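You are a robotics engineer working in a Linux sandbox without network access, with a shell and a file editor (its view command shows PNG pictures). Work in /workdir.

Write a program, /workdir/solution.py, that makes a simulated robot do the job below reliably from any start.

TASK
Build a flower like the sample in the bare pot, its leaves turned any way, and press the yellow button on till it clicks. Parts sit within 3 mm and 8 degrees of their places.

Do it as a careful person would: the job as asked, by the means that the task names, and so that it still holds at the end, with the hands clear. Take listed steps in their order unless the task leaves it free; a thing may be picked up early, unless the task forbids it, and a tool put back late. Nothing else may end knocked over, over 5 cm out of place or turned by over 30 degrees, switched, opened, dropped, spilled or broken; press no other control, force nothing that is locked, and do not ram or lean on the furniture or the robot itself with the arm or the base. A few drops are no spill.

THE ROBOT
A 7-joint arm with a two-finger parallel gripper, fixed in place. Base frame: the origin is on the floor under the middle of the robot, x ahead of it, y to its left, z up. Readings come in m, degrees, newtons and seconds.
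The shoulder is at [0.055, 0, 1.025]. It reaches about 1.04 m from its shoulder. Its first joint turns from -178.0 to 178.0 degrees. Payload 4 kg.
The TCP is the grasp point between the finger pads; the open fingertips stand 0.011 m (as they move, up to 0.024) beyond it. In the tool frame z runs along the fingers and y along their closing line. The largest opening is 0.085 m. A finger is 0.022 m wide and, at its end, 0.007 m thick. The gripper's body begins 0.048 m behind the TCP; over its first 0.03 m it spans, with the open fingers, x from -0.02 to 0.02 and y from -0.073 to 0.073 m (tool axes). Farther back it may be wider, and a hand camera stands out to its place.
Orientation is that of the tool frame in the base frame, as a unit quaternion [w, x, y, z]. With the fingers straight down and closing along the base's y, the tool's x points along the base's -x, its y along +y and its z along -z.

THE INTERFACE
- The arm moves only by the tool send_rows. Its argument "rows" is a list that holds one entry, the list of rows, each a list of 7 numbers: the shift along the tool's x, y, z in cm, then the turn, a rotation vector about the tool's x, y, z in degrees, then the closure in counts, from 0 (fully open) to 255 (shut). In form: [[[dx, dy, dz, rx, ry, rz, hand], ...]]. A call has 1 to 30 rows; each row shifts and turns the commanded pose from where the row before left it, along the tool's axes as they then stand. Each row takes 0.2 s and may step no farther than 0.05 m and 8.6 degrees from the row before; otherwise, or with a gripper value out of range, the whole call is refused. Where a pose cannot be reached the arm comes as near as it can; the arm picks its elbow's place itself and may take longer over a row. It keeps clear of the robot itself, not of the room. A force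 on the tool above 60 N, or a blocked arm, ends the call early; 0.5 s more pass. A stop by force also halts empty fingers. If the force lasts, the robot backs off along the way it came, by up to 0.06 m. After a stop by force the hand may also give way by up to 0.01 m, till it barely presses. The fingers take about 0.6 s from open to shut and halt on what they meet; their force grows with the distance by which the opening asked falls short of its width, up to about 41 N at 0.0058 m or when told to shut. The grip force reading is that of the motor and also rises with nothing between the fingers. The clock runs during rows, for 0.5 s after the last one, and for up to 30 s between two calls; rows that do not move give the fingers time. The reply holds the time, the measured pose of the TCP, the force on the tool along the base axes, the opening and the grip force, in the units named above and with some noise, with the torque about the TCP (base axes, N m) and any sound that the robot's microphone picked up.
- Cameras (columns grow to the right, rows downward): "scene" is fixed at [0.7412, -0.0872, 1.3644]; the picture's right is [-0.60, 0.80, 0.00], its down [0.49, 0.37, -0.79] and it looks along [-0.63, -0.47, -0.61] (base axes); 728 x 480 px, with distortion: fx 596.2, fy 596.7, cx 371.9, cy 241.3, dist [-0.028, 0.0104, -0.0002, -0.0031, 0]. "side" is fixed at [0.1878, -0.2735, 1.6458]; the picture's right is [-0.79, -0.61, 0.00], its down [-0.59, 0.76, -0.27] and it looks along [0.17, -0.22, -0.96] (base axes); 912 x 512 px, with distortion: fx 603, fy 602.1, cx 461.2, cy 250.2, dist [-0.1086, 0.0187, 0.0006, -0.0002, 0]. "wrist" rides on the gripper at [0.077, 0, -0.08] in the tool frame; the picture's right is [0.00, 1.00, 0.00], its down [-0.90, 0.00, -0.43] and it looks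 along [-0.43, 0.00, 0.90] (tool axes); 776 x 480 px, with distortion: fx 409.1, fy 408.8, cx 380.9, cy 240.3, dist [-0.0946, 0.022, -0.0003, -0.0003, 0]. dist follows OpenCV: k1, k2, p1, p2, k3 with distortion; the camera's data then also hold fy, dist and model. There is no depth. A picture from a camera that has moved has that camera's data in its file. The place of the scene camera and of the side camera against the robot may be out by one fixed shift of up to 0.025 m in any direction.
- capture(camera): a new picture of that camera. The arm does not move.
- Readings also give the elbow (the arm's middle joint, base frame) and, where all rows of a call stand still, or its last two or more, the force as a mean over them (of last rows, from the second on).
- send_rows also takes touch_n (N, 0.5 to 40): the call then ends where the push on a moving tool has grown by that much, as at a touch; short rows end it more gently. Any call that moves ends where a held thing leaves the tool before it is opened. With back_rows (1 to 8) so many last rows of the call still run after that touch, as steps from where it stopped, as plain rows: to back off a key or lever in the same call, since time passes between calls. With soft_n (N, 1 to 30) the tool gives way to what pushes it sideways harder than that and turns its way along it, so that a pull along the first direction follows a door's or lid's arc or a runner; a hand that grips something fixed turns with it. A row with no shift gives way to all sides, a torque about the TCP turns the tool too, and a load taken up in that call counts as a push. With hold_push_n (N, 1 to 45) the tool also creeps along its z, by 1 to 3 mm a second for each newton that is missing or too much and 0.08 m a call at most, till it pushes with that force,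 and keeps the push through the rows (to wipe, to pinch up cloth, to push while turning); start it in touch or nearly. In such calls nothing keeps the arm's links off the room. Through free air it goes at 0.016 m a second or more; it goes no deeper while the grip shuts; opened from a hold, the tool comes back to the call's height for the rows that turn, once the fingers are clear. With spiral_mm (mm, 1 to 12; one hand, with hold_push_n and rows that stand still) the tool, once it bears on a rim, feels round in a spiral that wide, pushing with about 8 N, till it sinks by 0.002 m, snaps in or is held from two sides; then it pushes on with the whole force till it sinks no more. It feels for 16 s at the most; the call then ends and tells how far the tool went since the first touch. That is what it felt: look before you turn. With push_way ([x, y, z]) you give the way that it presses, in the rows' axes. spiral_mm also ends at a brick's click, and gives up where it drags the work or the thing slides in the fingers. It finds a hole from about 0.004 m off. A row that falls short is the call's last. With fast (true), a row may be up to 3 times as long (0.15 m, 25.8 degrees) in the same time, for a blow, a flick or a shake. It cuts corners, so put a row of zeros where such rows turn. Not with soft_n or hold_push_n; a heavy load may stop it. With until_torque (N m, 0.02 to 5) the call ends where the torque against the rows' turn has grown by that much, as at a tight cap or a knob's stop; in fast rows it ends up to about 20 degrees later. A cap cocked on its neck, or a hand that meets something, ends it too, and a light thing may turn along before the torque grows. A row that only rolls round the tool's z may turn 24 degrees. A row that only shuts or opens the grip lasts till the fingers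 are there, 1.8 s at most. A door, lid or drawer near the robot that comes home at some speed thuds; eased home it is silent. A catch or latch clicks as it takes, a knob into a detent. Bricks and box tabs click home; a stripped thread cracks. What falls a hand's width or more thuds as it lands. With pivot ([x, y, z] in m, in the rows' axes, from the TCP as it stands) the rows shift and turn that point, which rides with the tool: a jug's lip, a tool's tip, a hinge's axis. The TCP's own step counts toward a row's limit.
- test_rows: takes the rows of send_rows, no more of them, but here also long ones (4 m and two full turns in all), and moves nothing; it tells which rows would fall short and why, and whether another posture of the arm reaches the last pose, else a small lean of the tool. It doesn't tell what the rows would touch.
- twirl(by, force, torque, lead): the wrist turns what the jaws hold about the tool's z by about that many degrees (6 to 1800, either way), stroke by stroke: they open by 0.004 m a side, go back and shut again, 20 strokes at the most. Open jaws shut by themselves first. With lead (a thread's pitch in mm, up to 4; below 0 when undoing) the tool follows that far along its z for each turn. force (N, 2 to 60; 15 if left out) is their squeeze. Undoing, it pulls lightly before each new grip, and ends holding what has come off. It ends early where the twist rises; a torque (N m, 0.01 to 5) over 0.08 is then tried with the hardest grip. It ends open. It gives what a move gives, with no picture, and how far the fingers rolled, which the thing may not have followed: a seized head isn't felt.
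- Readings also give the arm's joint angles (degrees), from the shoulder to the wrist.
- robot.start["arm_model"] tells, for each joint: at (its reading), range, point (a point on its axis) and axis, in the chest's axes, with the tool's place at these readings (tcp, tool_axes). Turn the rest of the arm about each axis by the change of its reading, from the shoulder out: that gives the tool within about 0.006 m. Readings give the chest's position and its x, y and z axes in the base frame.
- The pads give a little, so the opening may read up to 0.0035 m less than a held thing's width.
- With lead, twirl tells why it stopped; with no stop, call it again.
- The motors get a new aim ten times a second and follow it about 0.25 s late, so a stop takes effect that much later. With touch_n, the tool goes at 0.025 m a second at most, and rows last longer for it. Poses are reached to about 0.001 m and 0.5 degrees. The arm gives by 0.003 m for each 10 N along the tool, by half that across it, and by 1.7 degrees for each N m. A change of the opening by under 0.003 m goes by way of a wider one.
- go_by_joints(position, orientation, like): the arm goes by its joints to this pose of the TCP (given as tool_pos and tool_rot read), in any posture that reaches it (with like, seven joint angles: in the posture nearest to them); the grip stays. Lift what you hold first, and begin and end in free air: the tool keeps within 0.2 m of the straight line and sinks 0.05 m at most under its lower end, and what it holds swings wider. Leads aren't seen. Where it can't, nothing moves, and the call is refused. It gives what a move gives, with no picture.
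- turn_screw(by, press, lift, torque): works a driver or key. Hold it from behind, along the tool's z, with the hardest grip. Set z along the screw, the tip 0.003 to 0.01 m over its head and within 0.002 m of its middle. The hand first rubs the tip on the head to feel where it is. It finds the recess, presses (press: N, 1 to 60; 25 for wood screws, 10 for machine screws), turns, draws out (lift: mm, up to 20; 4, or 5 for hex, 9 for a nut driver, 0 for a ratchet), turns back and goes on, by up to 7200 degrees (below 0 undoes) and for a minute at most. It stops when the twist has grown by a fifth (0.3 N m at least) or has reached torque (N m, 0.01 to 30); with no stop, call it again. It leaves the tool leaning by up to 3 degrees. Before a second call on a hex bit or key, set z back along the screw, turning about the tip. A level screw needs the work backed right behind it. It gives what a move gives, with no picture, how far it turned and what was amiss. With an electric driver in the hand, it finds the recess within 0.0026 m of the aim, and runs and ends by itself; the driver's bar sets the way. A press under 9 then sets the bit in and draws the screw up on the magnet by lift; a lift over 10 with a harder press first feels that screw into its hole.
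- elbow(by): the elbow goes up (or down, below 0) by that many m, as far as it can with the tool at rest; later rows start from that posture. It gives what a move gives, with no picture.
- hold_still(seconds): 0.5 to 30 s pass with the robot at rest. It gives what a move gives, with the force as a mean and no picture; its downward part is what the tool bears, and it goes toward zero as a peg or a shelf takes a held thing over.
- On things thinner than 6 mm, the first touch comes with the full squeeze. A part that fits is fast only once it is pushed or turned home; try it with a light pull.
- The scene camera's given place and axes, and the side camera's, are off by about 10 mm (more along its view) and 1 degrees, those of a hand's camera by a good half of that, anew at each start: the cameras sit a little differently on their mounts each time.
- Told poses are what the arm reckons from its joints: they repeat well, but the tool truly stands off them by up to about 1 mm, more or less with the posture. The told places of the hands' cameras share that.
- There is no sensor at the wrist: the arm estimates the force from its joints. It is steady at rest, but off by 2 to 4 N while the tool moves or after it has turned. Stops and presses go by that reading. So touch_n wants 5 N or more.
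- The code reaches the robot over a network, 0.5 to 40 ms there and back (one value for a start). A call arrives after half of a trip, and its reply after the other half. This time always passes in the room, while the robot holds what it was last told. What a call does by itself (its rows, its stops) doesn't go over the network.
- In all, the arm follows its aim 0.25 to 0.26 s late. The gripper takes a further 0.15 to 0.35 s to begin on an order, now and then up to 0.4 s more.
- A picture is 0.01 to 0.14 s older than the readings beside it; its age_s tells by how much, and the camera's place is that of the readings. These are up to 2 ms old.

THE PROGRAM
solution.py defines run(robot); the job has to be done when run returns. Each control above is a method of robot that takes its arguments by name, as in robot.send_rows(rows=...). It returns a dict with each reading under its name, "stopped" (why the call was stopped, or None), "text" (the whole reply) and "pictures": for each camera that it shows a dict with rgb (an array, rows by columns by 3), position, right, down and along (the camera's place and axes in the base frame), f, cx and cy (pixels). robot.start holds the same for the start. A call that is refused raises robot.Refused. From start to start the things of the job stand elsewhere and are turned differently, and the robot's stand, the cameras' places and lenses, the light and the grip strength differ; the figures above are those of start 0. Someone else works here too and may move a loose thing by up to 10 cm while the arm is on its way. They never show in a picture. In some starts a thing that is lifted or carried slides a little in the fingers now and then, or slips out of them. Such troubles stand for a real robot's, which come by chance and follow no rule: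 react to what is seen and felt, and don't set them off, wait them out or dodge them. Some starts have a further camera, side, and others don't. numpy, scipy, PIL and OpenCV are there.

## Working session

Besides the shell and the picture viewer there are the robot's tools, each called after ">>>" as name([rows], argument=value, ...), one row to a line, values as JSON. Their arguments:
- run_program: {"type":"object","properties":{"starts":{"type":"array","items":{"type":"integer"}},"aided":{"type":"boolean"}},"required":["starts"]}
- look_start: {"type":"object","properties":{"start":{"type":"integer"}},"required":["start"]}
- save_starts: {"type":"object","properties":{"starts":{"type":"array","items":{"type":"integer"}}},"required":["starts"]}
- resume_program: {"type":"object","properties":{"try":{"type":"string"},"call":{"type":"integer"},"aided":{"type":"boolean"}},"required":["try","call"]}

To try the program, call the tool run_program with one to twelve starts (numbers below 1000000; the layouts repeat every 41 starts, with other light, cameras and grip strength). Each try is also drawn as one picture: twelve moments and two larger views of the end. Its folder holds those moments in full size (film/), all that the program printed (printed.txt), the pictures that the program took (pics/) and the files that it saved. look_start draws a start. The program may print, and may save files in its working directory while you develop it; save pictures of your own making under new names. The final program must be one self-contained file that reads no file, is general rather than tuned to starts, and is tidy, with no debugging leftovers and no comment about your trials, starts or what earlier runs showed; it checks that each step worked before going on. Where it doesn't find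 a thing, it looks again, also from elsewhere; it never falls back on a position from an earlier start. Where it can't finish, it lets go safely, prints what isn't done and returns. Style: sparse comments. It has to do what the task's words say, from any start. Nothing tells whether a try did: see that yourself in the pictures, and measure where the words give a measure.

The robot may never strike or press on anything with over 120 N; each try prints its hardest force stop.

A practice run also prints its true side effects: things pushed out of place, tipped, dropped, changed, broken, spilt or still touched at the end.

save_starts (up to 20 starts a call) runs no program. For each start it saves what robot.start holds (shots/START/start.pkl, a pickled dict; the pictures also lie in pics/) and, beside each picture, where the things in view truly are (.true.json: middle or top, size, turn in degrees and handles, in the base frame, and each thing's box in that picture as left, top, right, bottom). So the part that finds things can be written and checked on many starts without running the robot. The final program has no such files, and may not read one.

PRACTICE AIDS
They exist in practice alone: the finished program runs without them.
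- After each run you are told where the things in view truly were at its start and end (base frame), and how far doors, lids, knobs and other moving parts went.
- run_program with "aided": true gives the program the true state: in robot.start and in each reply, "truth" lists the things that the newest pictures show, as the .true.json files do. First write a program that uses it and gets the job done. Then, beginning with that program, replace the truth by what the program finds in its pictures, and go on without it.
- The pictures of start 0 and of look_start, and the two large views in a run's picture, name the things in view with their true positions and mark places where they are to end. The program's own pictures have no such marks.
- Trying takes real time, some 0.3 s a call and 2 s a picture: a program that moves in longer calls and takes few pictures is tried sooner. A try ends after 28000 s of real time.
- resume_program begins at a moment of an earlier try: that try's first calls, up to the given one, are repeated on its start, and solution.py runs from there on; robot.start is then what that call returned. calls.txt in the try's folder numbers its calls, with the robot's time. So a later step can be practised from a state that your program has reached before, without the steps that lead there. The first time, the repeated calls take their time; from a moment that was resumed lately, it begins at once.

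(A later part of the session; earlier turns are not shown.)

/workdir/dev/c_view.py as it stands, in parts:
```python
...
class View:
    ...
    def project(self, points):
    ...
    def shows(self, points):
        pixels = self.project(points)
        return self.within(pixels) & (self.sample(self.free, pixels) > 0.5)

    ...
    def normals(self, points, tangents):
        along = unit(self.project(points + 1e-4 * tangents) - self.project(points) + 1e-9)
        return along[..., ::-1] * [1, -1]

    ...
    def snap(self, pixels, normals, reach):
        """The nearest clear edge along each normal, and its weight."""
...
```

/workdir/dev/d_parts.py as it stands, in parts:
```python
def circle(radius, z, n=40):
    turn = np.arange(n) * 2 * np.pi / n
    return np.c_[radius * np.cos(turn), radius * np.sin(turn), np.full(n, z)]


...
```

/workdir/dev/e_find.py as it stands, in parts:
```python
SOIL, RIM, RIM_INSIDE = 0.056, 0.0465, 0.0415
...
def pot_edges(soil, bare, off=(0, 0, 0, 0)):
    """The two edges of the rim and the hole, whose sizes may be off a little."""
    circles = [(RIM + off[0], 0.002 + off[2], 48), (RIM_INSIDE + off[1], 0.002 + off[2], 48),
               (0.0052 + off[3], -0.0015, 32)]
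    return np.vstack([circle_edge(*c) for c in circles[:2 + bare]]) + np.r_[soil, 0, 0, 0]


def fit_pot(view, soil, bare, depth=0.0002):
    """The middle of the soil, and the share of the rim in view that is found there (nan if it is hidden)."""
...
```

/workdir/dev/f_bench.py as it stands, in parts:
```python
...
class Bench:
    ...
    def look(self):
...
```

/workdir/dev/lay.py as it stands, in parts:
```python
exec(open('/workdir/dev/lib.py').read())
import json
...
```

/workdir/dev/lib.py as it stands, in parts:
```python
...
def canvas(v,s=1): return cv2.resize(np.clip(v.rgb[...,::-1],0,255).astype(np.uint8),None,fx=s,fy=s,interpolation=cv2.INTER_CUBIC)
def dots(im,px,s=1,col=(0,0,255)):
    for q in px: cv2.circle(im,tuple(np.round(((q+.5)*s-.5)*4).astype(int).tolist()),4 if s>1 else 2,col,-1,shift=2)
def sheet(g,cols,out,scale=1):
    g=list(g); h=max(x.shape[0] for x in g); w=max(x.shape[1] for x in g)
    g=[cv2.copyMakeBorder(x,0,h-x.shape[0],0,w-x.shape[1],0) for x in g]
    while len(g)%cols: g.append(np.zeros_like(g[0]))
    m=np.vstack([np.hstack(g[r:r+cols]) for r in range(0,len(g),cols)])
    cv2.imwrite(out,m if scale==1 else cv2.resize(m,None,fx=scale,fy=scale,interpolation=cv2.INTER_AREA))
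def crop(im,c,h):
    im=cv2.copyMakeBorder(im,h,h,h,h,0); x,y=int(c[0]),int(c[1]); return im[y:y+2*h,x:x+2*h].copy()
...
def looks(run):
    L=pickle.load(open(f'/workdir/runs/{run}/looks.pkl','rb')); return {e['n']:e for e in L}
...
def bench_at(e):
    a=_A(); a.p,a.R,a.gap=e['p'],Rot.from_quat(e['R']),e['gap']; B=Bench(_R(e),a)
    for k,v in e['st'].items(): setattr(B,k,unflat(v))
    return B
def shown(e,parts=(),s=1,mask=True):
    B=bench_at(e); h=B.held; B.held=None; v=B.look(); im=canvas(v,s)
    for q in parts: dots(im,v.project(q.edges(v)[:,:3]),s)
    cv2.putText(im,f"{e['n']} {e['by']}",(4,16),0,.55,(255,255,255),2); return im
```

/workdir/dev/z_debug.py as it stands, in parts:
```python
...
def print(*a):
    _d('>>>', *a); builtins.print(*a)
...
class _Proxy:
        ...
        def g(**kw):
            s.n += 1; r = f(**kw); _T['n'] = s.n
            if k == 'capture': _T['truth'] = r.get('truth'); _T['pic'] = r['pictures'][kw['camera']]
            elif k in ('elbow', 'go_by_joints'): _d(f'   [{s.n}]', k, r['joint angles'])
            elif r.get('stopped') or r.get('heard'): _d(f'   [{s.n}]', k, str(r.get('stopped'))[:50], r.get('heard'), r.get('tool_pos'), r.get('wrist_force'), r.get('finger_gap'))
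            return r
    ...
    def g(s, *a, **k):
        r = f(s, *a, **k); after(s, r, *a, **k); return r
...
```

>>> run_program(starts=[127,129,52], aided=true)

```text
start 127: the program ran to its end; ended at 263 s after 209 calls; force stops 0; side effects: none; picture: runs/032_start127/film.png
truly, at the start (base frame, m): flower pot middle [0.251, -0.589, 0.788], turned -134.0 degrees; flower stem middle [0.421, -0.502, 0.833], turned -143.0 degrees; stem bead middle [0.317, -0.64, 0.773], turned -165.0 degrees; leaf pair middle [0.306, -0.385, 0.766], turned 37.0 degrees; stem bead middle [0.105, -0.567, 0.773], turned -39.0 degrees; leaf pair middle [0.21, -0.491, 0.766], turned 70.0 degrees; petal ring middle [0.041, -0.733, 0.766], turned -41.0 degrees; flower button middle [0.342, -0.478, 0.769], turned 34.0 degrees
truly, at the end (base frame, m): flower pot middle [0.251, -0.589, 0.788], turned -134.0 degrees; flower stem middle [0.251, -0.59, 0.851], turned -150.0 degrees; stem bead middle [0.251, -0.589, 0.868], turned 142.0 degrees; leaf pair middle [0.251, -0.589, 0.887], turned 109.0 degrees; stem bead middle [0.251, -0.589, 0.829], turned -58.0 degrees; leaf pair middle [0.251, -0.59, 0.848], turned 108.0 degrees; petal ring middle [0.251, -0.591, 0.9], turned -21.0 degrees; flower button middle [0.251, -0.59, 0.917], turned -29.0 degrees; sample flower middle [0.182, -0.71, 0.843], turned -128.0 degrees; drying block middle [0.421, -0.502, 0.774], turned -143.0 degrees; flat paintbrush middle [0.447, -0.654, 0.772], turned -45.0 degrees; clay heart middle [0.55, -0.643, 0.774], turned 135.0 degrees; clay flower middle [0.517, -0.755, 0.789], turned 135.0 degrees; silver bottle flip lid middle [0.559, -0.814, 0.872], turned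 to -0.0 degrees (shut 0.0, open 150.0); paint cap middle [0.559, -0.814, 0.861], turned 135.0 degrees; red paint dish middle [0.049, -0.87, 0.773], turned 135.0 degrees
truly, parts that move: right table drawer slides from 0 (shut) to 330 (open) mm: 0 at the start, 0 to 0 on the way, 0 at the end; silver bottle flip lid turns from 0 (shut) to 150 (open) degrees: -0 at the start, -0 to -0 on the way, -0 at the end
The flower is built and the button clicked.

start 129: the program ran to its end; ended at 336 s after 256 calls; force stops 0; side effects: none; picture: runs/032_start129/film.png
truly, at the start (base frame, m): flower pot middle [0.49, -0.384, 0.788], turned -83.0 degrees; flower stem middle [0.504, -0.19, 0.833], turned -81.0 degrees; stem bead middle [0.502, -0.468, 0.773], turned 9.0 degrees; leaf pair middle [0.442, -0.092, 0.766], turned 18.0 degrees; stem bead middle [0.364, -0.466, 0.773], turned -175.0 degrees; leaf pair middle [0.348, -0.356, 0.766], turned -175.0 degrees; petal ring middle [0.375, -0.614, 0.766], turned -26.0 degrees; flower button middle [0.373, -0.178, 0.769], turned 114.0 degrees
truly, at the end (base frame, m): flower pot middle [0.49, -0.385, 0.788], turned -83.0 degrees; flower stem middle [0.49, -0.384, 0.851], turned -94.0 degrees; stem bead middle [0.491, -0.385, 0.829], turned 105.0 degrees; leaf pair middle [0.491, -0.384, 0.887], turned -42.0 degrees; stem bead middle [0.49, -0.384, 0.868], turned -113.0 degrees; leaf pair middle [0.491, -0.385, 0.848], turned 139.0 degrees; petal ring middle [0.491, -0.384, 0.9], turned -5.0 degrees; flower button middle [0.491, -0.385, 0.917], turned 41.0 degrees; sample flower middle [0.51, -0.556, 0.843], turned -101.0 degrees; flat paintbrush middle [0.629, -0.297, 0.772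], turned 0.0 degrees; drying block middle [0.504, -0.19, 0.774], turned -81.0 degrees; silver bottle flip lid middle [0.821, -0.33, 0.872], turned to -0.0 degrees (shut 0.0, open 150.0); clay flower middle [0.749, -0.319, 0.789], turned -180.0 degrees; paint cap middle [0.821, -0.33, 0.861], turned 180.0 degrees; clay heart middle [0.694, -0.216, 0.774], turned 180.0 degrees; silver paint bottle middle [0.821, -0.33, 0.819], turned 180.0 degrees
truly, parts that move: right table drawer slides from 0 (shut) to 330 (open) mm: 0 at the start, 0 to 0 on the way, 0 at the end; silver bottle flip lid turns from 0 (shut) to 150 (open) degrees: -0 at the start, -0 to -0 on the way, -0 at the end; raw sienna bottle flip lid turns from 0 (shut) to 150 (open) degrees: 0 at the start, 0 to 0 on the way, 0 at the end
The flower is built and the button clicked.

start 52: the program ran to its end; ended at 282 s after 220 calls; force stops 0; side effects: none; picture: runs/032_start52/film.png
truly, at the start (base frame, m): flower pot middle [0.634, -0.129, 0.788], turned -149.0 degrees; flower stem middle [0.522, 0.177, 0.833], turned -15.0 degrees; stem bead middle [0.385, 0.24, 0.773], turned 15.0 degrees; leaf pair middle [0.382, 0.33, 0.766], turned -30.0 degrees; stem bead middle [0.375, 0.136, 0.773], turned 72.0 degrees; leaf pair middle [0.453, 0.053, 0.766], turned 111.0 degrees; petal ring middle [0.559, -0.014, 0.766], turned 21.0 degrees; flower button middle [0.684, -0.045, 0.769], turned -171.0 degrees; drying block middle [0.522, 0.177, 0.774], turned -15.0 degrees; flat paintbrush middle [0.654, 0.306, 0.772], turned 45.0 degrees; water pot middle [0.537, 0.514, 0.8], turned -135.0 degrees
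truly, at the end (base frame, m): flower pot middle [0.634, -0.129, 0.788], turned -149.0 degrees; flower stem middle [0.634, -0.128, 0.851], turned -48.0 degrees; stem bead middle [0.634, -0.128, 0.868], turned -79.0 degrees; leaf pair middle [0.634, -0.129, 0.848], turned -12.0 degrees; stem bead middle [0.634, -0.129, 0.829], turned -16.0 degrees; leaf pair middle [0.634, -0.128, 0.887], turned 168.0 degrees; petal ring middle [0.634, -0.128, 0.9], turned 50.0 degrees; flower button middle [0.634, -0.128, 0.917], turned 161.0 degrees; sample flower middle [0.71, 0.086, 0.843], turned -70.0 degrees; red paint dish middle [0.87, -0.092, 0.773], turned -135.0 degrees; fine paintbrush middle [0.858, -0.249, 0.764], turned -44.0 degrees; wide paintbrush middle [0.886, -0.221, 0.764], turned -44.0 degrees; blue paint dish middle [0.93, -0.152, 0.773], turned -135.0 degrees; drying block middle [0.522, 0.177, 0.774], turned -15.0 degrees; yellow paint dish middle [0.99, -0.212, 0.773], turned -135.0 degrees; right table drawer middle [0.65, 0.099, 0.653], slid to 0.0 (shut 0.0, open 0.33)
truly, parts that move: right table drawer slides from 0 (shut) to 330 (open) mm: 0 at the start, 0 to 0 on the way, 0 at the end; silver bottle flip lid turns from 0 (shut) to 150 (open) degrees: -0 at the start, -0 to -0 on the way, -0 at the end
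The flower is built and the button clicked.
```

```bash
cd /workdir; for s in 127 129 52; do echo "--- $s"; grep -v "elbow" runs/032_start$s/dbg.txt | cut -c1-170 | awk '/== stem/{c++} c<1 || /==|>>>|mouth False|hover None|None|crown/' ; done
```

```text
--- 127
  misfit 0.53 9
[24] cal [-1.9, -3.0, 1.4] [-0.35  0.47  0.24] [251.3, -589.5, 815.8] err [0.3, -0.5, -0.2] tilt 0
[27] survey [('petals', 0.94), ('stem', 0.93), ('bead', 0.9), ('leaves', 1.08), ('leaves', 0.95), ('button', 0.99), ('bead', 0.81)] [ 0.18371199 -0.70987973  0.81585239]
  [30] confirm bead 0.87 at [317.4, -640.3, 772.8] moved 0.6  err [0.4, -0.3, -0.2] tilt 0
  [34] confirm bead 0.88 at [317.6, -639.8, 772.9] moved 0.5  err [0.6, 0.2, -0.1] tilt 0
[34] == bead grasp [-38.  10.   0.] r 0.69 J [-70.5, 57.0, 0.5, 55.2, -6.7, 59.6, 36.0]
  [35] lower off [-0.8, 0.1, -0.2] F [0.2, -0.4, 1.0]
  [36] shut 0.0219 39.6
  [41] lower off [0.8, -0.1, 1.9] F [-0.1, 0.0, 3.4]
  [50] confirm stem 1.03 at [421.8, -502.2, 832.8] moved 0.2  err [0.8, -0.2, -0.2] tilt 0
  [53] confirm stem 1.04 at [421.9, -502.0, 832.8] moved 0.2  err [0.9, 0.0, -0.2] tilt 0
[53] == stem grasp [-54.  10.   0.] r 0.62 J [-48.9, 39.5, 10.6, 69.7, -8.1, 61.4, 6.0]
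   [65] send_rows stopped in row 9: the force on the tool changed by None [0.2508, -0.5904, 0.8959] [-0.3, 1.6, 1.5] 0.0096
   [66] send_rows stopped in row 2: the force on the tool changed by None [0.251, -0.5908, 0.8959] [-0.1, -0.3, -0.4] 0.0096
[75] == bead grasp [-55.  26.   0.] r 0.57 J [-100.9, 38.7, -9.6, 103.5, -30.0, 20.5, 66.1]
[98] == leaves grasp [-110.   20.    0.] r 0.51 J [-49.6, 37.4, 21.5, 108.7, 2.9, 21.2, -46.9]
[121] == bead grasp [-66.   5.   0.] r 0.52 J [-52.7, 38.1, 4.3, 95.6, -2.7, 41.3, -7.5]
[144] == leaves grasp [-142.   10.    0.] r 0.46 J [-34.3, 38.3, 24.9, 103.3, -8.0, 41.2, -81.9]
[167] == petals grasp [-91.  20.   0.] r 0.73 J [-86.9, 56.1, 10.1, 63.2, -12.5, 41.5, 8.0]
[189] == button grasp [-9. 10.  0.] r 0.56 J [-71.6, 43.7, -12.6, 87.9, 0.8, 43.4, 53.5]
   [201] send_rows None snap [0.2514, -0.5906, 0.9338] [-0.1, -0.4, 1.5] 0.0261
  [209] crown 0.94 [-0.1, 0.4, 0.0] true [0.0, -1.0, 129.0]
>>> The flower is built and the button clicked.
--- 129
  misfit 0.75 9
[27] cal [8.8, -4.0, -4.4] [-0.2  -0.67 -0.72] [491.6, -386.0, 815.6] err [1.6, -2.0, -0.4] tilt 0
[30] survey [('button', 1.05), ('petals', 0.98), ('bead', 0.92), ('bead', 0.95), ('leaves', 1.06), ('stem', 1.0), ('leaves', 0.98)] [ 0.51202098 -0.55834747  0.8156082 ]
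  [32] confirm bead 0.93 at [504.0, -469.1, 772.6] moved 0.8  err [2.0, -1.1, -0.4] tilt 0
  [35] confirm bead 0.86 at [503.1, -468.8, 772.7] moved 1.0  err [1.1, -0.8, -0.3] tilt 0
[35] == bead grasp [-86.  26.   0.] r 0.64 J [-28.0, 47.2, 16.2, 84.3, 13.8, 33.0, -59.3]
  [36] lower off [0.4, -0.1, -0.3] F [-0.2, -1.3, -0.5]
  [37] shut 0.0215 29.8
  [42] lower off [0.6, -0.0, 1.7] F [-0.1, -1.1, 4.0]
  [54] confirm stem 0.97 at [504.9, -190.4, 832.6] moved 1.9  err [0.9, -0.4, -0.4] tilt 0
  [58] confirm stem 0.99 at [504.5, -190.5, 832.6] moved 0.5  err [0.5, -0.5, -0.4] tilt 0
[58] == stem grasp [-23.  10.   0.] r 0.49 J [-41.1, 25.1, -25.0, 98.4, 14.5, 49.4, -12.7]
  [66] mouth False
  [73] mouth False
  [80] mouth False
  [87] mouth False
   [98] send_rows stopped in row 9: the force on the tool changed by None [0.4921, -0.3865, 0.8964] [-1.0, 1.3, 1.7] 0.0096
   [99] send_rows stopped in row 2: the force on the tool changed by None [0.4923, -0.387, 0.8964] [0.6, -0.3, 0.4] 0.0096
  [109] confirm bead None
[116] == bead grasp [ 6. 20.  0.] r 0.44 J [-65.2, 31.8, -25.4, 120.3, -7.6, 17.5, 57.3]
[140] == leaves grasp [ 4. 20.  0.] r 0.46 J [-77.4, 36.4, -19.7, 111.9, -15.1, 26.2, 79.6]
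[163] == bead grasp [-90.  26.   0.] r 0.61 J [-46.0, 41.5, 9.8, 96.2, 23.1, 23.5, -57.4]
[188] == leaves grasp [19.  5.  0.] r 0.40 J [-32.7, 31.6, -23.0, 118.2, 19.1, 29.4, 15.4]
[211] == petals grasp [-63.  20.   0.] r 0.69 J [-54.4, 51.4, 16.5, 74.8, -22.1, 36.4, 15.9]
[233] == button grasp [31. 10.  0.] r 0.37 J [-43.1, 26.6, -6.6, 124.9, -14.9, 25.6, 81.3]
   [248] send_rows None snap [0.4917, -0.3855, 0.9335] [-0.8, -0.1, 6.1] 0.0255
  [256] crown 1.1 [-0.2, 0.9, 0.0] true [1.0, 0.0, 129.0]
>>> The flower is built and the button clicked.
--- 52
  misfit 0.63 9
[27] cal [1.6, -6.6, 6.5] [0.03 0.56 0.03] [634.3, -128.3, 816.1] err [0.3, 0.7, 0.1] tilt 0
[32] survey [('stem', 0.8), ('bead', 0.87), ('leaves', 0.92), ('bead', 0.87), ('petals', 0.94), ('button', 1.01), ('leaves', 0.95)] [0.7115494  0.08624883 0.81614251]
  [35] confirm button 1.02 at [684.7, -44.2, 769.1] moved 0.6  err [0.7, 0.8, 0.1] tilt 0
  [38] confirm button 0.94 at [684.6, -44.4, 769.2] moved 0.2  err [0.6, 0.6, 0.2] tilt 0
[38] == button grasp [-104.    5.    0.] r 0.63 J [7.5, 56.4, 21.8, 59.7, -14.1, 67.5, -93.7]
  [39] lower off [-0.1, 0.0, -0.2] F [0.3, -0.1, 0.7]
  [40] shut 0.0256 29.9
  [45] lower off [-0.3, -0.3, 2.0] F [-0.7, -0.6, 3.4]
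  [54] confirm stem 0.98 at [522.2, 177.4, 833.1] moved 0.1  err [0.2, 0.4, 0.1] tilt 0
  [57] confirm stem 0.93 at [521.9, 177.0, 833.1] moved 0.4  err [-0.1, 0.0, 0.1] tilt 0
[57] == stem grasp [21. 10.  0.] r 0.50 J [20.1, 24.2, -1.1, 96.6, 0.6, 49.4, -0.9]
   [69] send_rows stopped in row 9: the force on the tool changed by None [0.6355, -0.1286, 0.8971] [0.4, 2.2, -0.6] 0.01
   [70] send_rows stopped in row 2: the force on the tool changed by None [0.6352, -0.129, 0.8971] [0.1, -2.0, 1.6] 0.01
[79] == bead grasp [83. 10.  0.] r 0.35 J [0.1, 25.0, -19.2, 127.0, -2.8, 25.2, 68.4]
[101] == leaves grasp [-29.  10.   0.] r 0.46 J [59.0, 36.5, 10.1, 104.0, 6.2, 38.4, -85.0]
[123] == bead grasp [76. 10.  0.] r 0.41 J [17.9, 28.6, -17.5, 119.2, 3.3, 26.2, 40.3]
[146] == leaves grasp [-69.  10.   0.] r 0.40 J [22.1, 30.8, 9.4, 116.3, 9.7, 32.4, -90.8]
[175] == petals grasp [-41.  20.   0.] r 0.50 J [23.5, 36.6, 23.0, 110.5, 2.3, 21.6, -49.9]
[199] == button grasp [48. 20.  0.] r 0.51 J [-18.6, 38.6, -24.9, 107.5, 0.8, 23.1, 47.6]
   [212] send_rows None snap [0.6317, -0.1282, 0.9355] [-1.0, -0.3, 6.1] 0.0256
  [220] crown 1.01 [-0.5, 0.3, 0.0] true [0.0, 1.0, 129.0]
>>> The flower is built and the button clicked.
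```

View /workdir/runs/032_start129/film.png

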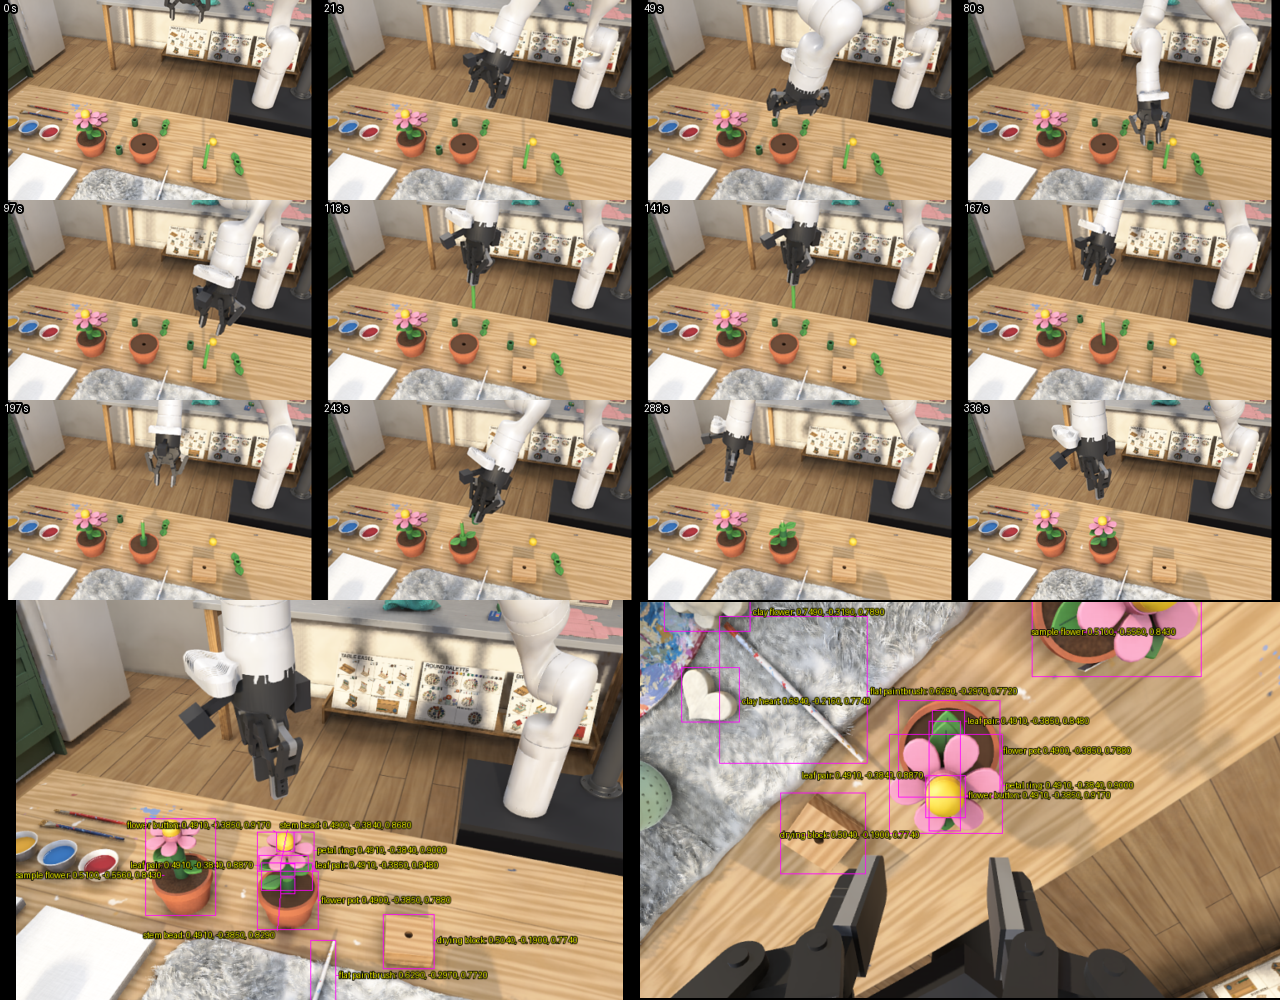

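```bash
cd /workdir; sed -n '/^def fit_pot/,/^def /p' dev/e_find.py; sed -n 75,115p dev/c_view.py; sed -n '/== stem/,/== bead/p' runs/032_start129/dbg.txt | cut -c1-150
cat > dev/t_m.py <<'E'
exec(open('/workdir/dev/lib.py').read())
L=looks('032_start129'); g=[]
for n in (66,73,80,87,94):
    e=L[n]; B=bench_at(e); v=B.look(); soil,share=fit_pot(v,B.pot,True); s2,sh2=fit_pot(v,B.pot,False)
    print(n,e['by'],round(share,2),(1e3*(soil-B.pot)).round(1),round(sh2,2),(1e3*(s2-B.pot)).round(1))
    im=canvas(v); im[v.free<.5]//=2
    dots(im,v.project(soil+circle(RIM,0.002))); cv2.putText(im,f'{n} {share:.2f}',(4,20),0,.7,(255,255,255),2); g.append(im)
g.append(shown(L[109]))
sheet(g,2,'/workdir/view/m129.png')
E
python dev/t_m.py
```

```text
def fit_pot(view, soil, bare, depth=0.0002):
    """The middle of the soil, and the share of the rim in view that is found there (nan if it is hidden)."""
    edges = pot_edges(soil, bare)
    painted = cv2.dilate(view.colour["green"] + view.colour["pink"], np.ones((7, 7)))
    edges = edges[view.shows(edges[:, :3]) & (view.sample(painted, view.project(edges[:, :3])) < 0.6)]
    if len(edges) < 30:
        return soil, np.nan
    ray = unit(soil - view.eye)
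    shifts = grid((0.4 * depth * ray, 6 * (depth > 0.001)), *[(0.001 * axis, 4) for axis in LEVEL])
    normals, outward = view.normals(edges[:, :3], edges[:, 3:6]), np.cross(edges[:, 3:6], UP)
    contrast = view.contrast(view.project(edges[:, :3] + shifts[:, None]), normals, 2)
    # The rim is lighter than the soil, which tells its inner edge from its outer one.
    clay, earth = (view.sample(view.rgb, view.project(soil + 0.002 * UP + r * outward + shifts[:, None]))[..., 0]
                   for r in (RIM_INSIDE + 0.0025, RIM_INSIDE - 0.0025))
    first = shifts[(contrast + (clay - earth) / (clay + earth + 25)).mean(1).argmax()]
    spread = np.array([0.004, 0.004, depth])
    u, weights = settle_edges([view], lambda u: [edges + shift(u * spread)], first / spread, (5, 4, 3, 2, 1.5))
    return soil + u * spread, float(weights.mean())


def fit_planted(view, soil, covered):
        step = np.linalg.norm(a - b, axis=-1) / ((a + b).mean(-1) / 2 + 25)
        return step / (step + 0.18) * self.within(pixels)

    def snap(self, pixels, normals, reach):
        """The nearest clear edge along each normal, and its weight."""
        offsets = np.arange(-reach - 1.5, reach + 1.6, 0.5)
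        profile = self.sample(self.rgb, pixels[:, None] + offsets[:, None] * normals[:, None])
        step = np.linalg.norm(profile[:, 4:] - profile[:, :-4], axis=-1) / (profile.mean((1, 2))[:, None] + 25)
        left, peak, right = step[:, :-2], step[:, 1:-1], step[:, 2:]
        offsets = offsets[3:-3]
        merit = np.where((peak >= left) & (peak > right), peak / (peak + 0.18), 0)
        merit = merit * np.exp(-0.5 * (offsets / reach) ** 2)
        k = np.arange(len(pixels)), merit.argmax(1)
        found = merit[k] > 0
        shift = offsets[k[1]] + 0.25 * found * (right[k] - left[k]) / np.maximum(2 * peak[k] - left[k] - right[k], 1e-6)
        weight = ramp(peak[k], 0.03, 0.18) * found * self.within(pixels, reach + 3)
        return pixels + shift[:, None] * normals, weight


def settle_edges(views, edges_of, u, reaches=(4, 3, 2, 1.5)):
    """Fits u (in units of its prior spread) so that edges_of(u), one array a view, lie on the pictures' edges."""
    def pixels(u):
        return np.vstack([view.project(edges[:, :3]) for view, edges in zip(views, edges_of(u))])

    for reach in reaches:
        normals, targets, weights = [], [], []
        for view, edges in zip(views, edges_of(u)):
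            normals.append(view.normals(edges[:, :3], edges[:, 3:6]))
            target, weight = view.snap(view.project(edges[:, :3]), normals[-1], reach)
            targets.append(target)
            weights.append(weight)
        normals, targets, weights = np.vstack(normals), np.vstack(targets), np.concatenate(weights)
        here = pixels(u)
        miss = ((targets - here) * normals).sum(1)
        slope = np.stack([((pixels(u + 0.01 * e) - here) * normals).sum(1) / 0.01 for e in np.eye(len(u))], 1)
        change = np.zeros(len(u))
        for _ in range(5):
            w = 0.5 * weights / (1 + ((miss - slope @ change) / (0.35 * reach)) ** 2)
            change = np.linalg.solve(slope.T * w @ slope + np.eye(len(u)), slope.T * w @ miss - u)
        u = u + change
    return u, weights * (np.abs(miss - slope @ change) < 1.0)
[58] == stem grasp [-23.  10.   0.] r 0.49 J [-41.1, 25.1, -25.0, 98.4, 14.5, 49.4, -12.7]
  [59] lower off [-0.1, 0.1, 0.0] F [1.0, -0.8, 0.3]
  [60] shut 0.01 29.8
  [64] held 1.06 foot [-18.8, -0.1, 108.8] pitch 9.9  err [-0.4, -0.9, 0.3] tilt 0
  [66] held 1.06 foot [-18.7, 0.0, 108.8] pitch 9.7  err [-0.3, -0.1, -0.5] tilt 0
  [66] mouth False
  [69] held 1.04 foot [-19.1, 0.1, 108.7] pitch 9.8  err [-0.4, -0.3, -0.2] tilt 15
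  [71] held 1.05 foot [-19.4, -0.0, 108.6] pitch 9.8  err [-0.0, -0.4, 0.0] tilt 0
  [73] held 1.05 foot [-18.8, 0.2, 108.8] pitch 9.7  err [-0.7, -0.5, 0.2] tilt 0
  [73] mouth False
  [76] held 1.03 foot [-18.9, 0.2, 108.8] pitch 9.9  err [0.1, -0.3, -0.1] tilt 15
  [78] held 1.06 foot [-19.1, 0.3, 108.7] pitch 9.8  err [-0.0, -0.6, -0.1] tilt 0
  [80] held 1.03 foot [-19.2, 0.2, 108.7] pitch 9.8  err [-0.6, 0.0, -0.7] tilt 0
  [80] mouth False
  [83] held 1.04 foot [-19.1, 0.2, 108.8] pitch 9.9  err [-0.2, -0.1, -0.4] tilt 15
  [85] held 1.05 foot [-19.1, 0.4, 108.7] pitch 9.8  err [-0.7, -0.7, -0.3] tilt 0
  [87] held 1.04 foot [-18.8, 0.2, 108.8] pitch 9.7  err [-0.3, -1.1, -0.1] tilt 0
  [87] mouth False
  [90] held 1.03 foot [-18.8, 0.3, 108.8] pitch 9.8  err [-0.5, -0.5, -0.1] tilt 15
  [92] held 1.06 foot [-18.9, 0.1, 108.8] pitch 9.9  err [0.1, -0.8, 0.2] tilt 0
  [94] held 1.05 foot [-19.2, -0.2, 108.7] pitch 9.8  err [0.2, -0.6, -0.5] tilt 0
  [94] mouth ([0.0, 0.0, 0.0], 'err [1.3, -2.2, -0.4] tilt 0')
  [97] held 1.04 foot [-18.7, 0.2, 108.8] pitch 9.8  err [0.1, -0.4, 0.5] tilt 0
  [97] hover off [-0.3, -0.7, 0.9]
   [98] send_rows stopped in row 9: the force on the tool changed by None [0.4921, -0.3865, 0.8964] [-1.0, 1.3, 1.7] 0.0096
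   [99] send_rows stopped in row 2: the force on the tool changed by None [0.4923, -0.387, 0.8964] [0.6, -0.3, 0.4] 0.0096
  [99] lower off [0.8, -0.4, 7.4] F [0.6, -0.3, 0.4]
  [103] score_next stem 0.99
  [105] confirm bead 0.92 at [364.9, -467.8, 772.6] moved 0.4  err [0.9, -1.8, -0.4] tilt 0
   [106] elbow [-78.8, 25.5, -18.2, 96.0, -11.6, 39.1, 44.9]
  [109] confirm bead None
  [112] confirm bead 0.90 at [418.0, -250.4, 772.6] moved 1.7  err [1.0, -1.4, -0.4] tilt 0
   [113] elbow [-69.3, 15.6, -28.7, 109.3, -10.7, 43.8, 55.0]
  [116] confirm bead 0.90 at [417.2, -250.4, 772.7] moved 0.8  err [0.2, -1.4, -0.3] tilt 0
[116] == bead grasp [ 6. 20.  0.] r 0.44 J [-65.2, 31.8, -25.4, 120.3, -7.6, 17.5, 57.3]
66 aim 0.55 [-0.1 -0.2  0.1] 0.53 [-0.3 -0.4  0. ]
73 aim 0.5 [ 0.4 -0.   0.1] 0.46 [ 0.3 -0.3  0. ]
80 aim 0.49 [-0.1 -0.5  0.1] 0.43 [-0.1 -0.5  0. ]
87 aim 0.53 [ 0.2 -0.   0.1] 0.52 [ 0.4 -0.   0. ]
94 aim 0.62 [-0.3 -0.2  0. ] 0.57 [-0.3 -0.3  0. ]
```

View /workdir/view/m129.png

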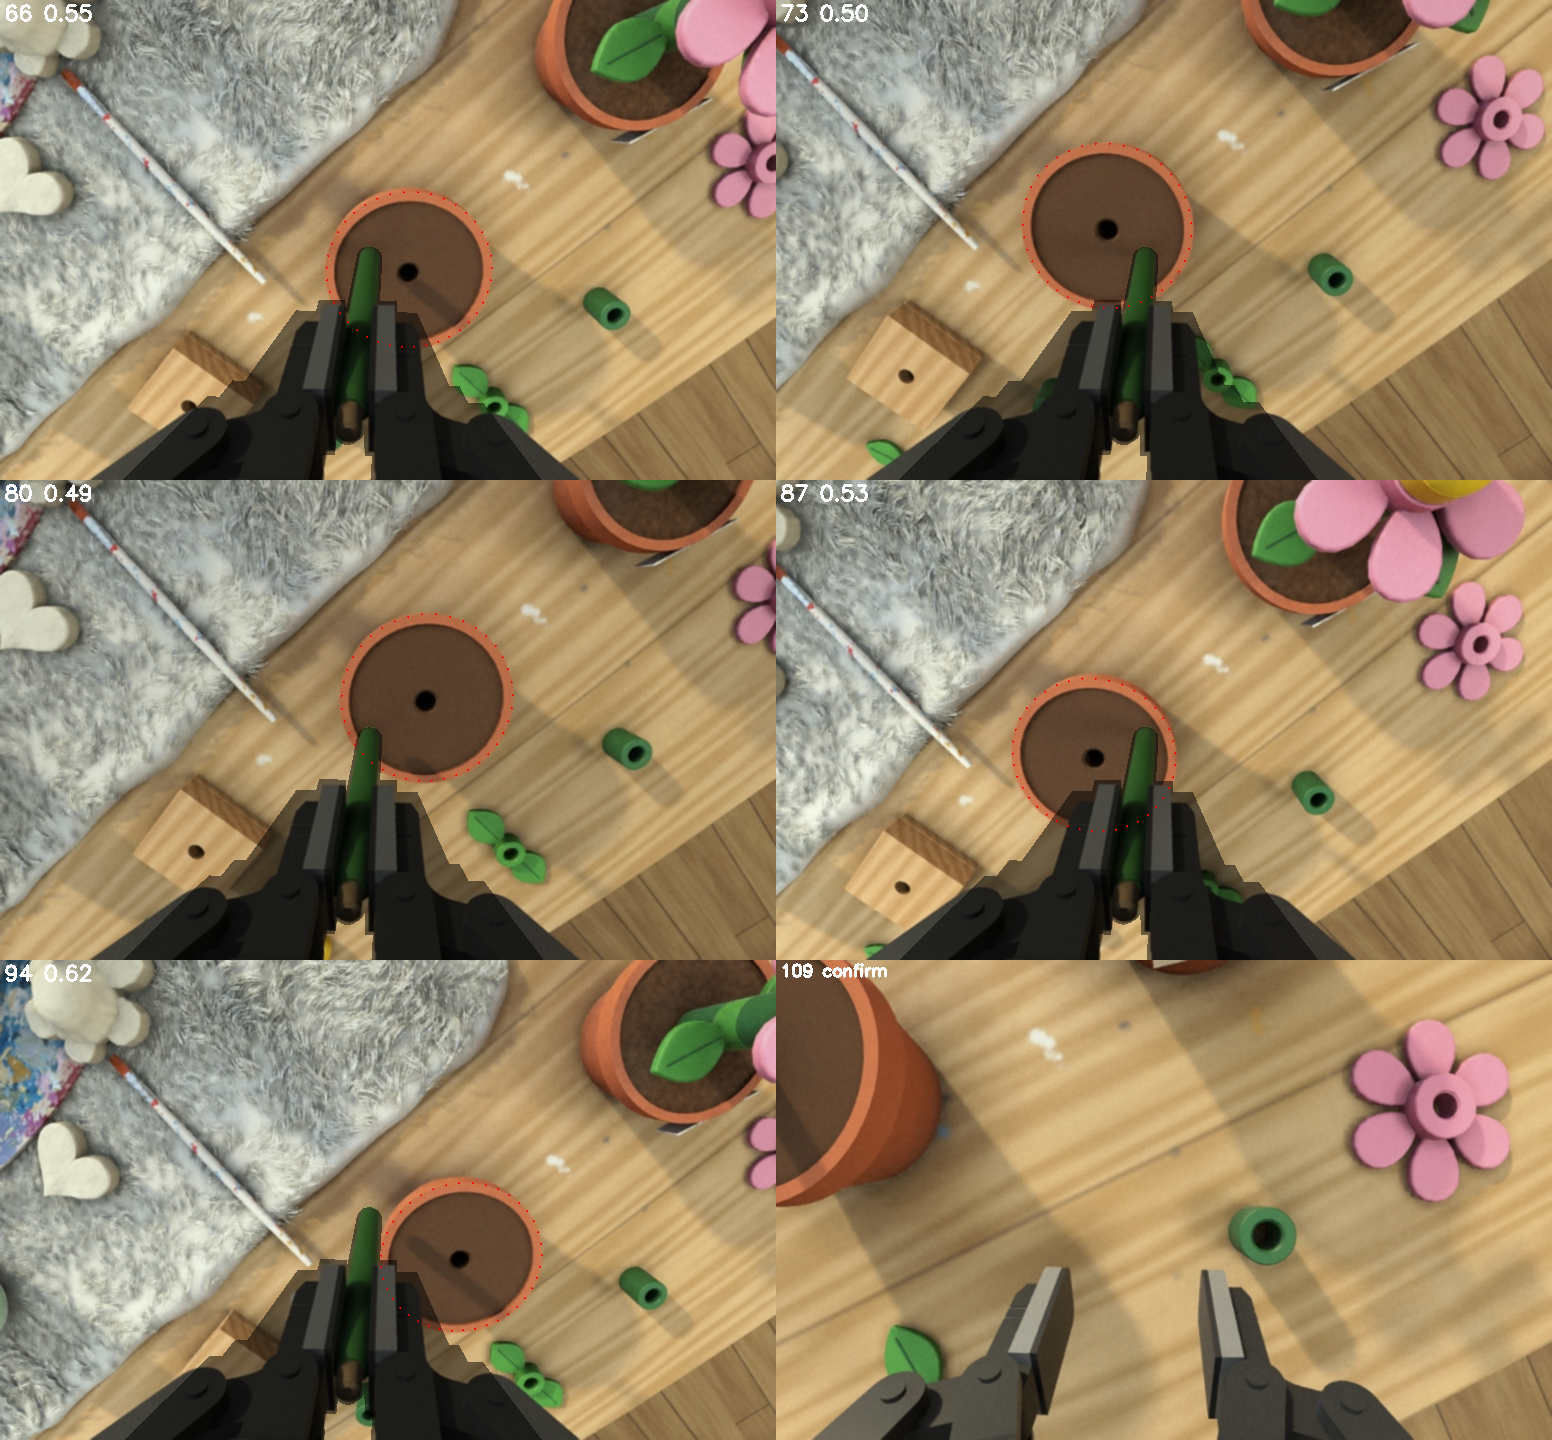

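```bash
cd /workdir; sed -n '/^def pot_edges/,/^def fit_pot/p' dev/e_find.py; sed -n '/^def calibrate/,/^def [a-z_]*(.*):$/p' dev/e_find.py | head -50; grep -n "fit_pot(" dev/f_bench.py dev/g_build.py
cat > dev/t_m.py <<'E'
exec(open('/workdir/dev/lib.py').read())
L=looks('032_start129'); g=[]
for n in (73,80):
    e=L[n]; B=bench_at(e); v=B.look(); soil,share=fit_pot(v,B.pot,True)
    E=pot_edges(soil,True); E=E[v.shows(E[:,:3])]; px=v.project(E[:,:3]); nm=v.normals(E[:,:3],E[:,3:6]); t,w=v.snap(px,nm,3)
    r=np.hypot(*(E[:,:2]-soil[:2]).T); out=np.sign((nm*(px-v.project(soil))).sum(1)); miss=((t-px)*nm).sum(1)*out
    for rr in np.unique(r.round(4)):
        k=abs(r-rr)<1e-4; print(n,rr,k.sum(),'miss',miss[k][::3].round(1),'w',w[k].mean().round(2))
    im=canvas(v,4); dots(im,px,4); g.append(crop(im,4*v.project(soil),400))
    for d in (0.002,0.01):
        s,sh=fit_pot(v,B.pot,True,d); print('  depth',d,round(sh,2),(1e3*(s-B.pot)).round(1))
sheet(g,2,'/workdir/view/m129.png')
E
python dev/t_m.py
```

```text
def pot_edges(soil, bare, off=(0, 0, 0, 0)):
    """The two edges of the rim and the hole, whose sizes may be off a little."""
    circles = [(RIM + off[0], 0.002 + off[2], 48), (RIM_INSIDE + off[1], 0.002 + off[2], 48),
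               (0.0052 + off[3], -0.0015, 32)]
    return np.vstack([circle_edge(*c) for c in circles[:2 + bare]]) + np.r_[soil, 0, 0, 0]


def fit_pot(view, soil, bare, depth=0.0002):
def calibrate(views, soils):
    """The camera's mount and the pot's place from views of the bare pot, and how badly the views disagree."""
    sights = [view.axes @ (soil - view.eye) for view, soil in zip(views, soils)]

    def misfit(x):
        rows = [x[:3] / 0.006, x[3:6] / 0.01, x[9:] / 0.02]
        for view, sight in zip(views, sights):
            view.remount(x[:6])
            error = view.axes @ (x[6:9] - view.eye) - sight * (1 + x[9])
            depth = error @ unit(sight)
            rows += [(error - depth * unit(sight)) / 0.0002, [depth / 0.0006]]
        return np.concatenate(rows)

    rough = least_squares(misfit, np.r_[np.zeros(6), np.mean(soils, 0), 0], x_scale=0.001)
    spread = np.r_[[0.006] * 3, [0.01] * 3, [0.005] * 3, 0.001, 0.001, 0.002, 0.0005, [0.0002] * 3 * len(views)]

    def edges_of(u):
        x = u * spread
        for view in views:
            view.remount(rough.x[:6] + x[:6])
        return [pot_edges(rough.x[6:9] + x[6:9] + jitter, True, x[9:13]) for jitter in x[13:].reshape(-1, 3)]

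    u, _ = settle_edges(views, edges_of, np.zeros(len(spread)), (3, 2, 1.5, 1.5))
    x = rough.x[:9] + (u * spread)[:9]
    return x[:6], x[6:], float(np.sqrt(np.mean(rough.fun[7:] ** 2)))
dev/f_bench.py:93:                soil, share = fit_pot(view, soil, False)
dev/f_bench.py:146:        soil, share = fit_pot(view, self.pot, not self.built)
dev/f_bench.py:159:        soil, share = fit_pot(view, self.pot, False)
dev/g_build.py:155:                    soil, share = fit_pot(view, soil, True, depth=0.01)
dev/g_build.py:391:            if fit_pot(bench.look(), bench.pot, False)[1] < 0.42:
73 0.0052 32 miss [ 0.1 -0.   0.3  1.3  1.9  2.   1.8  0.9  0.2  0.1 -0.3] w 1.0
73 0.0415 44 miss [-0.3  0.2  0.8  1.1  1.7  1.9  2.2  1.8  1.8  1.7  1.   0.5  0.  -0.1
 -0.2] w 1.0
73 0.0465 41 miss [ 0.1  0.2  0.9  1.3  1.8  2.3  2.8  2.5  2.   0.9  0.4  0.2  1.1 -0.1] w 0.93
  depth 0.002 0.91 [ 0.  -0.6  3.5]
  depth 0.01 0.92 [ 0.  -0.7  3.7]
80 0.0052 32 miss [ 0.3  1.   1.9  1.8  1.8  1.1  0.4 -0.4 -0.8 -0.1  0.1] w 1.0
80 0.0415 44 miss [ 0.6  1.1  1.7  2.3  2.3  2.2  1.1  0.7  0.3  0.1 -0.2 -0.1 -0.1  0.
  0.3] w 1.0
80 0.0465 44 miss [2.  1.5 2.1 2.3 2.8 2.4 2.  2.1 1.3 1.  0.2 0.3 0.  0.5 1.5] w 0.87
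  depth 0.002 0.92 [ 0.4 -0.1  3.4]
  depth 0.01 0.93 [ 0.5 -0.1  3.7]
```

View /workdir/view/m129.png

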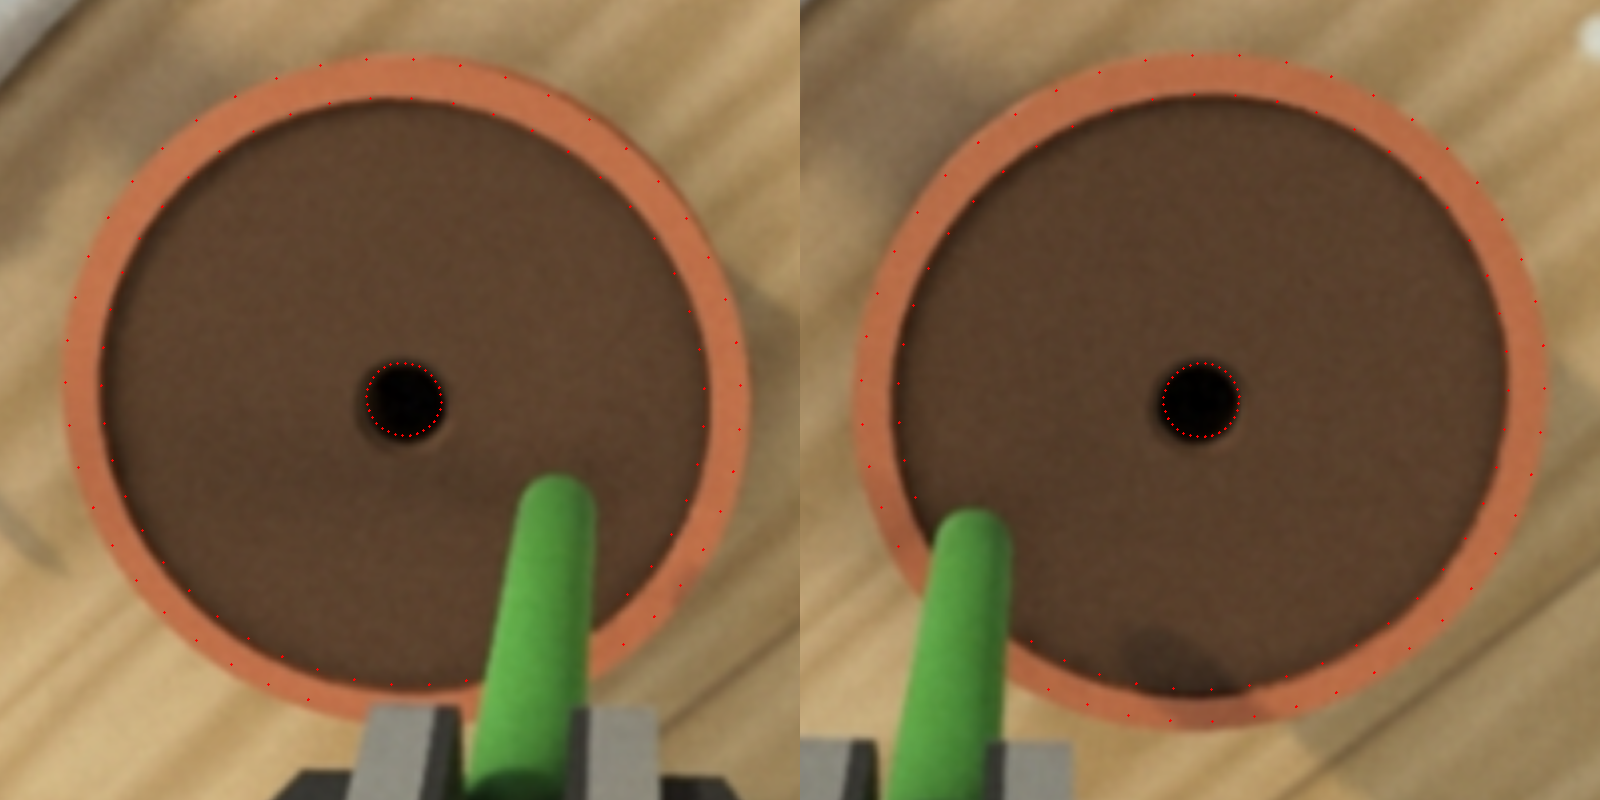

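```bash
cd /workdir; cat > dev/t_m2.py <<'E'
exec(open('/workdir/dev/lib.py').read())
rows=[]
for f in sorted(glob.glob('/workdir/runs/*/looks.pkl')):
    run=f.split('/')[-2]
    if int(run[:3])<20: continue
    try: L=looks(run)
    except Exception as x: continue
    es=[e for e in L.values() if e['by']=='aim' and e['st']['built']==0 and e['st']['held'] is not None][:2]
    out=[]
    for e in es[1:2]:
        B=bench_at(e); v=B.look(); s0,sh0=fit_pot(v,B.pot,True); s,sh=fit_pot(v,B.pot,True,0.01)
        d=np.linalg.norm(B.pot-v.eye); t=[t for t in e['truth'] if t['name']=='flower pot']
        print(run,f"share {sh0:.2f} free {sh:.2f} scale {100*(d-np.linalg.norm(s-v.eye))/d:+.2f}% f {v.focus[0]:.0f} mountz {1e3*B.mount[2]:+.1f} potz {1e3*B.pot[2]:.1f}",t[0]['size'] if t else '')
E
python dev/t_m2.py 2>&1 | sort -k3 -n | head -60
```

```text
024_start0 share nan free nan scale +0.00% f 409 mountz +11.5 potz 815.8 [0.092, 0.088, 0.056]
025_start19 share nan free nan scale +0.00% f 409 mountz +0.4 potz 815.6 [0.092, 0.088, 0.056]
031_start129 share 0.53 free 0.85 scale +1.47% f 409 mountz -4.0 potz 815.4 [0.092, 0.088, 0.056]
032_start129 share 0.55 free 0.89 scale +1.47% f 409 mountz -4.4 potz 815.6 [0.092, 0.088, 0.056]
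023_start3 share 0.67 free 0.68 scale +0.82% f 409 mountz -6.6 potz 816.1 [0.092, 0.088, 0.056]
025_start12 share 0.70 free 0.71 scale +1.07% f 409 mountz -7.2 potz 816.2 [0.092, 0.088, 0.056]
027_start26 share 0.70 free 0.74 scale +0.99% f 409 mountz -2.1 potz 817.0 [0.092, 0.088, 0.056]
022_start35 share 0.71 free 0.75 scale +0.89% f 409 mountz -4.8 potz 816.3 [0.092, 0.088, 0.056]
022_start36 share 0.72 free 0.79 scale +0.97% f 409 mountz -3.8 potz 815.5 [0.092, 0.088, 0.056]
032_start52 share 0.75 free 0.83 scale +0.59% f 409 mountz +6.5 potz 816.1 [0.092, 0.088, 0.056]
027_start37 share 0.76 free 0.83 scale +0.81% f 409 mountz -0.9 potz 816.5 [0.092, 0.088, 0.056]
025_start33 share 0.77 free 0.77 scale +0.73% f 409 mountz -0.3 potz 815.8 [0.092, 0.088, 0.056]
026_start26 share 0.77 free 0.80 scale +0.70% f 409 mountz -1.8 potz 817.4 [0.092, 0.088, 0.056]
022_start31 share 0.78 free 0.80 scale +0.78% f 409 mountz +14.6 potz 816.1 [0.092, 0.088, 0.056]
022_start33 share 0.78 free 0.83 scale +0.83% f 409 mountz -0.8 potz 816.1 [0.092, 0.088, 0.056]
027_start3 share 0.78 free 0.83 scale +0.86% f 409 mountz -6.3 potz 816.2 [0.092, 0.088, 0.056]
022_start39 share 0.79 free 0.86 scale +0.99% f 409 mountz +2.2 potz 815.9 [0.092, 0.088, 0.056]
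023_start10 share 0.79 free 0.83 scale +0.80% f 409 mountz +10.2 potz 815.9 [0.092, 0.088, 0.056]
022_start40 share 0.80 free 0.84 scale +0.97% f 409 mountz +2.9 potz 816.2 [0.092, 0.088, 0.056]
027_start24 share 0.80 free 0.77 scale +0.76% f 409 mountz -3.3 potz 816.9 [0.092, 0.088, 0.056]
022_start38 share 0.81 free 0.89 scale +0.85% f 409 mountz -6.1 potz 815.2 [0.092, 0.088, 0.056]
023_start17 share 0.81 free 0.82 scale +0.74% f 409 mountz -0.9 potz 816.2 [0.092, 0.088, 0.056]
032_start127 share 0.81 free 0.82 scale +0.78% f 409 mountz +1.4 potz 815.8 [0.092, 0.088, 0.056]
022_start30 share 0.83 free 0.86 scale +0.87% f 409 mountz -7.7 potz 816.2 [0.092, 0.088, 0.056]
026_start37 share 0.83 free 0.85 scale +0.77% f 409 mountz -0.4 potz 816.4 [0.092, 0.088, 0.056]
027_start16 share 0.83 free 0.84 scale +0.45% f 409 mountz -7.0 potz 815.5 [0.092, 0.088, 0.056]
031_start127 share 0.83 free 0.86 scale +0.80% f 409 mountz +1.3 potz 816.0 [0.092, 0.088, 0.056]
026_start11 share 0.84 free 0.87 scale +0.80% f 409 mountz +3.8 potz 816.1 [0.092, 0.088, 0.056]
022_start43 share 0.86 free 0.87 scale +0.71% f 409 mountz +1.8 potz 816.2 [0.092, 0.088, 0.056]
025_start26 share 0.87 free 0.84 scale +0.21% f 409 mountz -1.6 potz 817.2 [0.092, 0.088, 0.056]
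022_start37 share 0.90 free 0.81 scale +0.58% f 409 mountz -0.5 potz 816.3 [0.092, 0.088, 0.056]
023_start26 share 0.92 free 0.94 scale +0.65% f 409 mountz -1.8 potz 817.2 [0.092, 0.088, 0.056]
```

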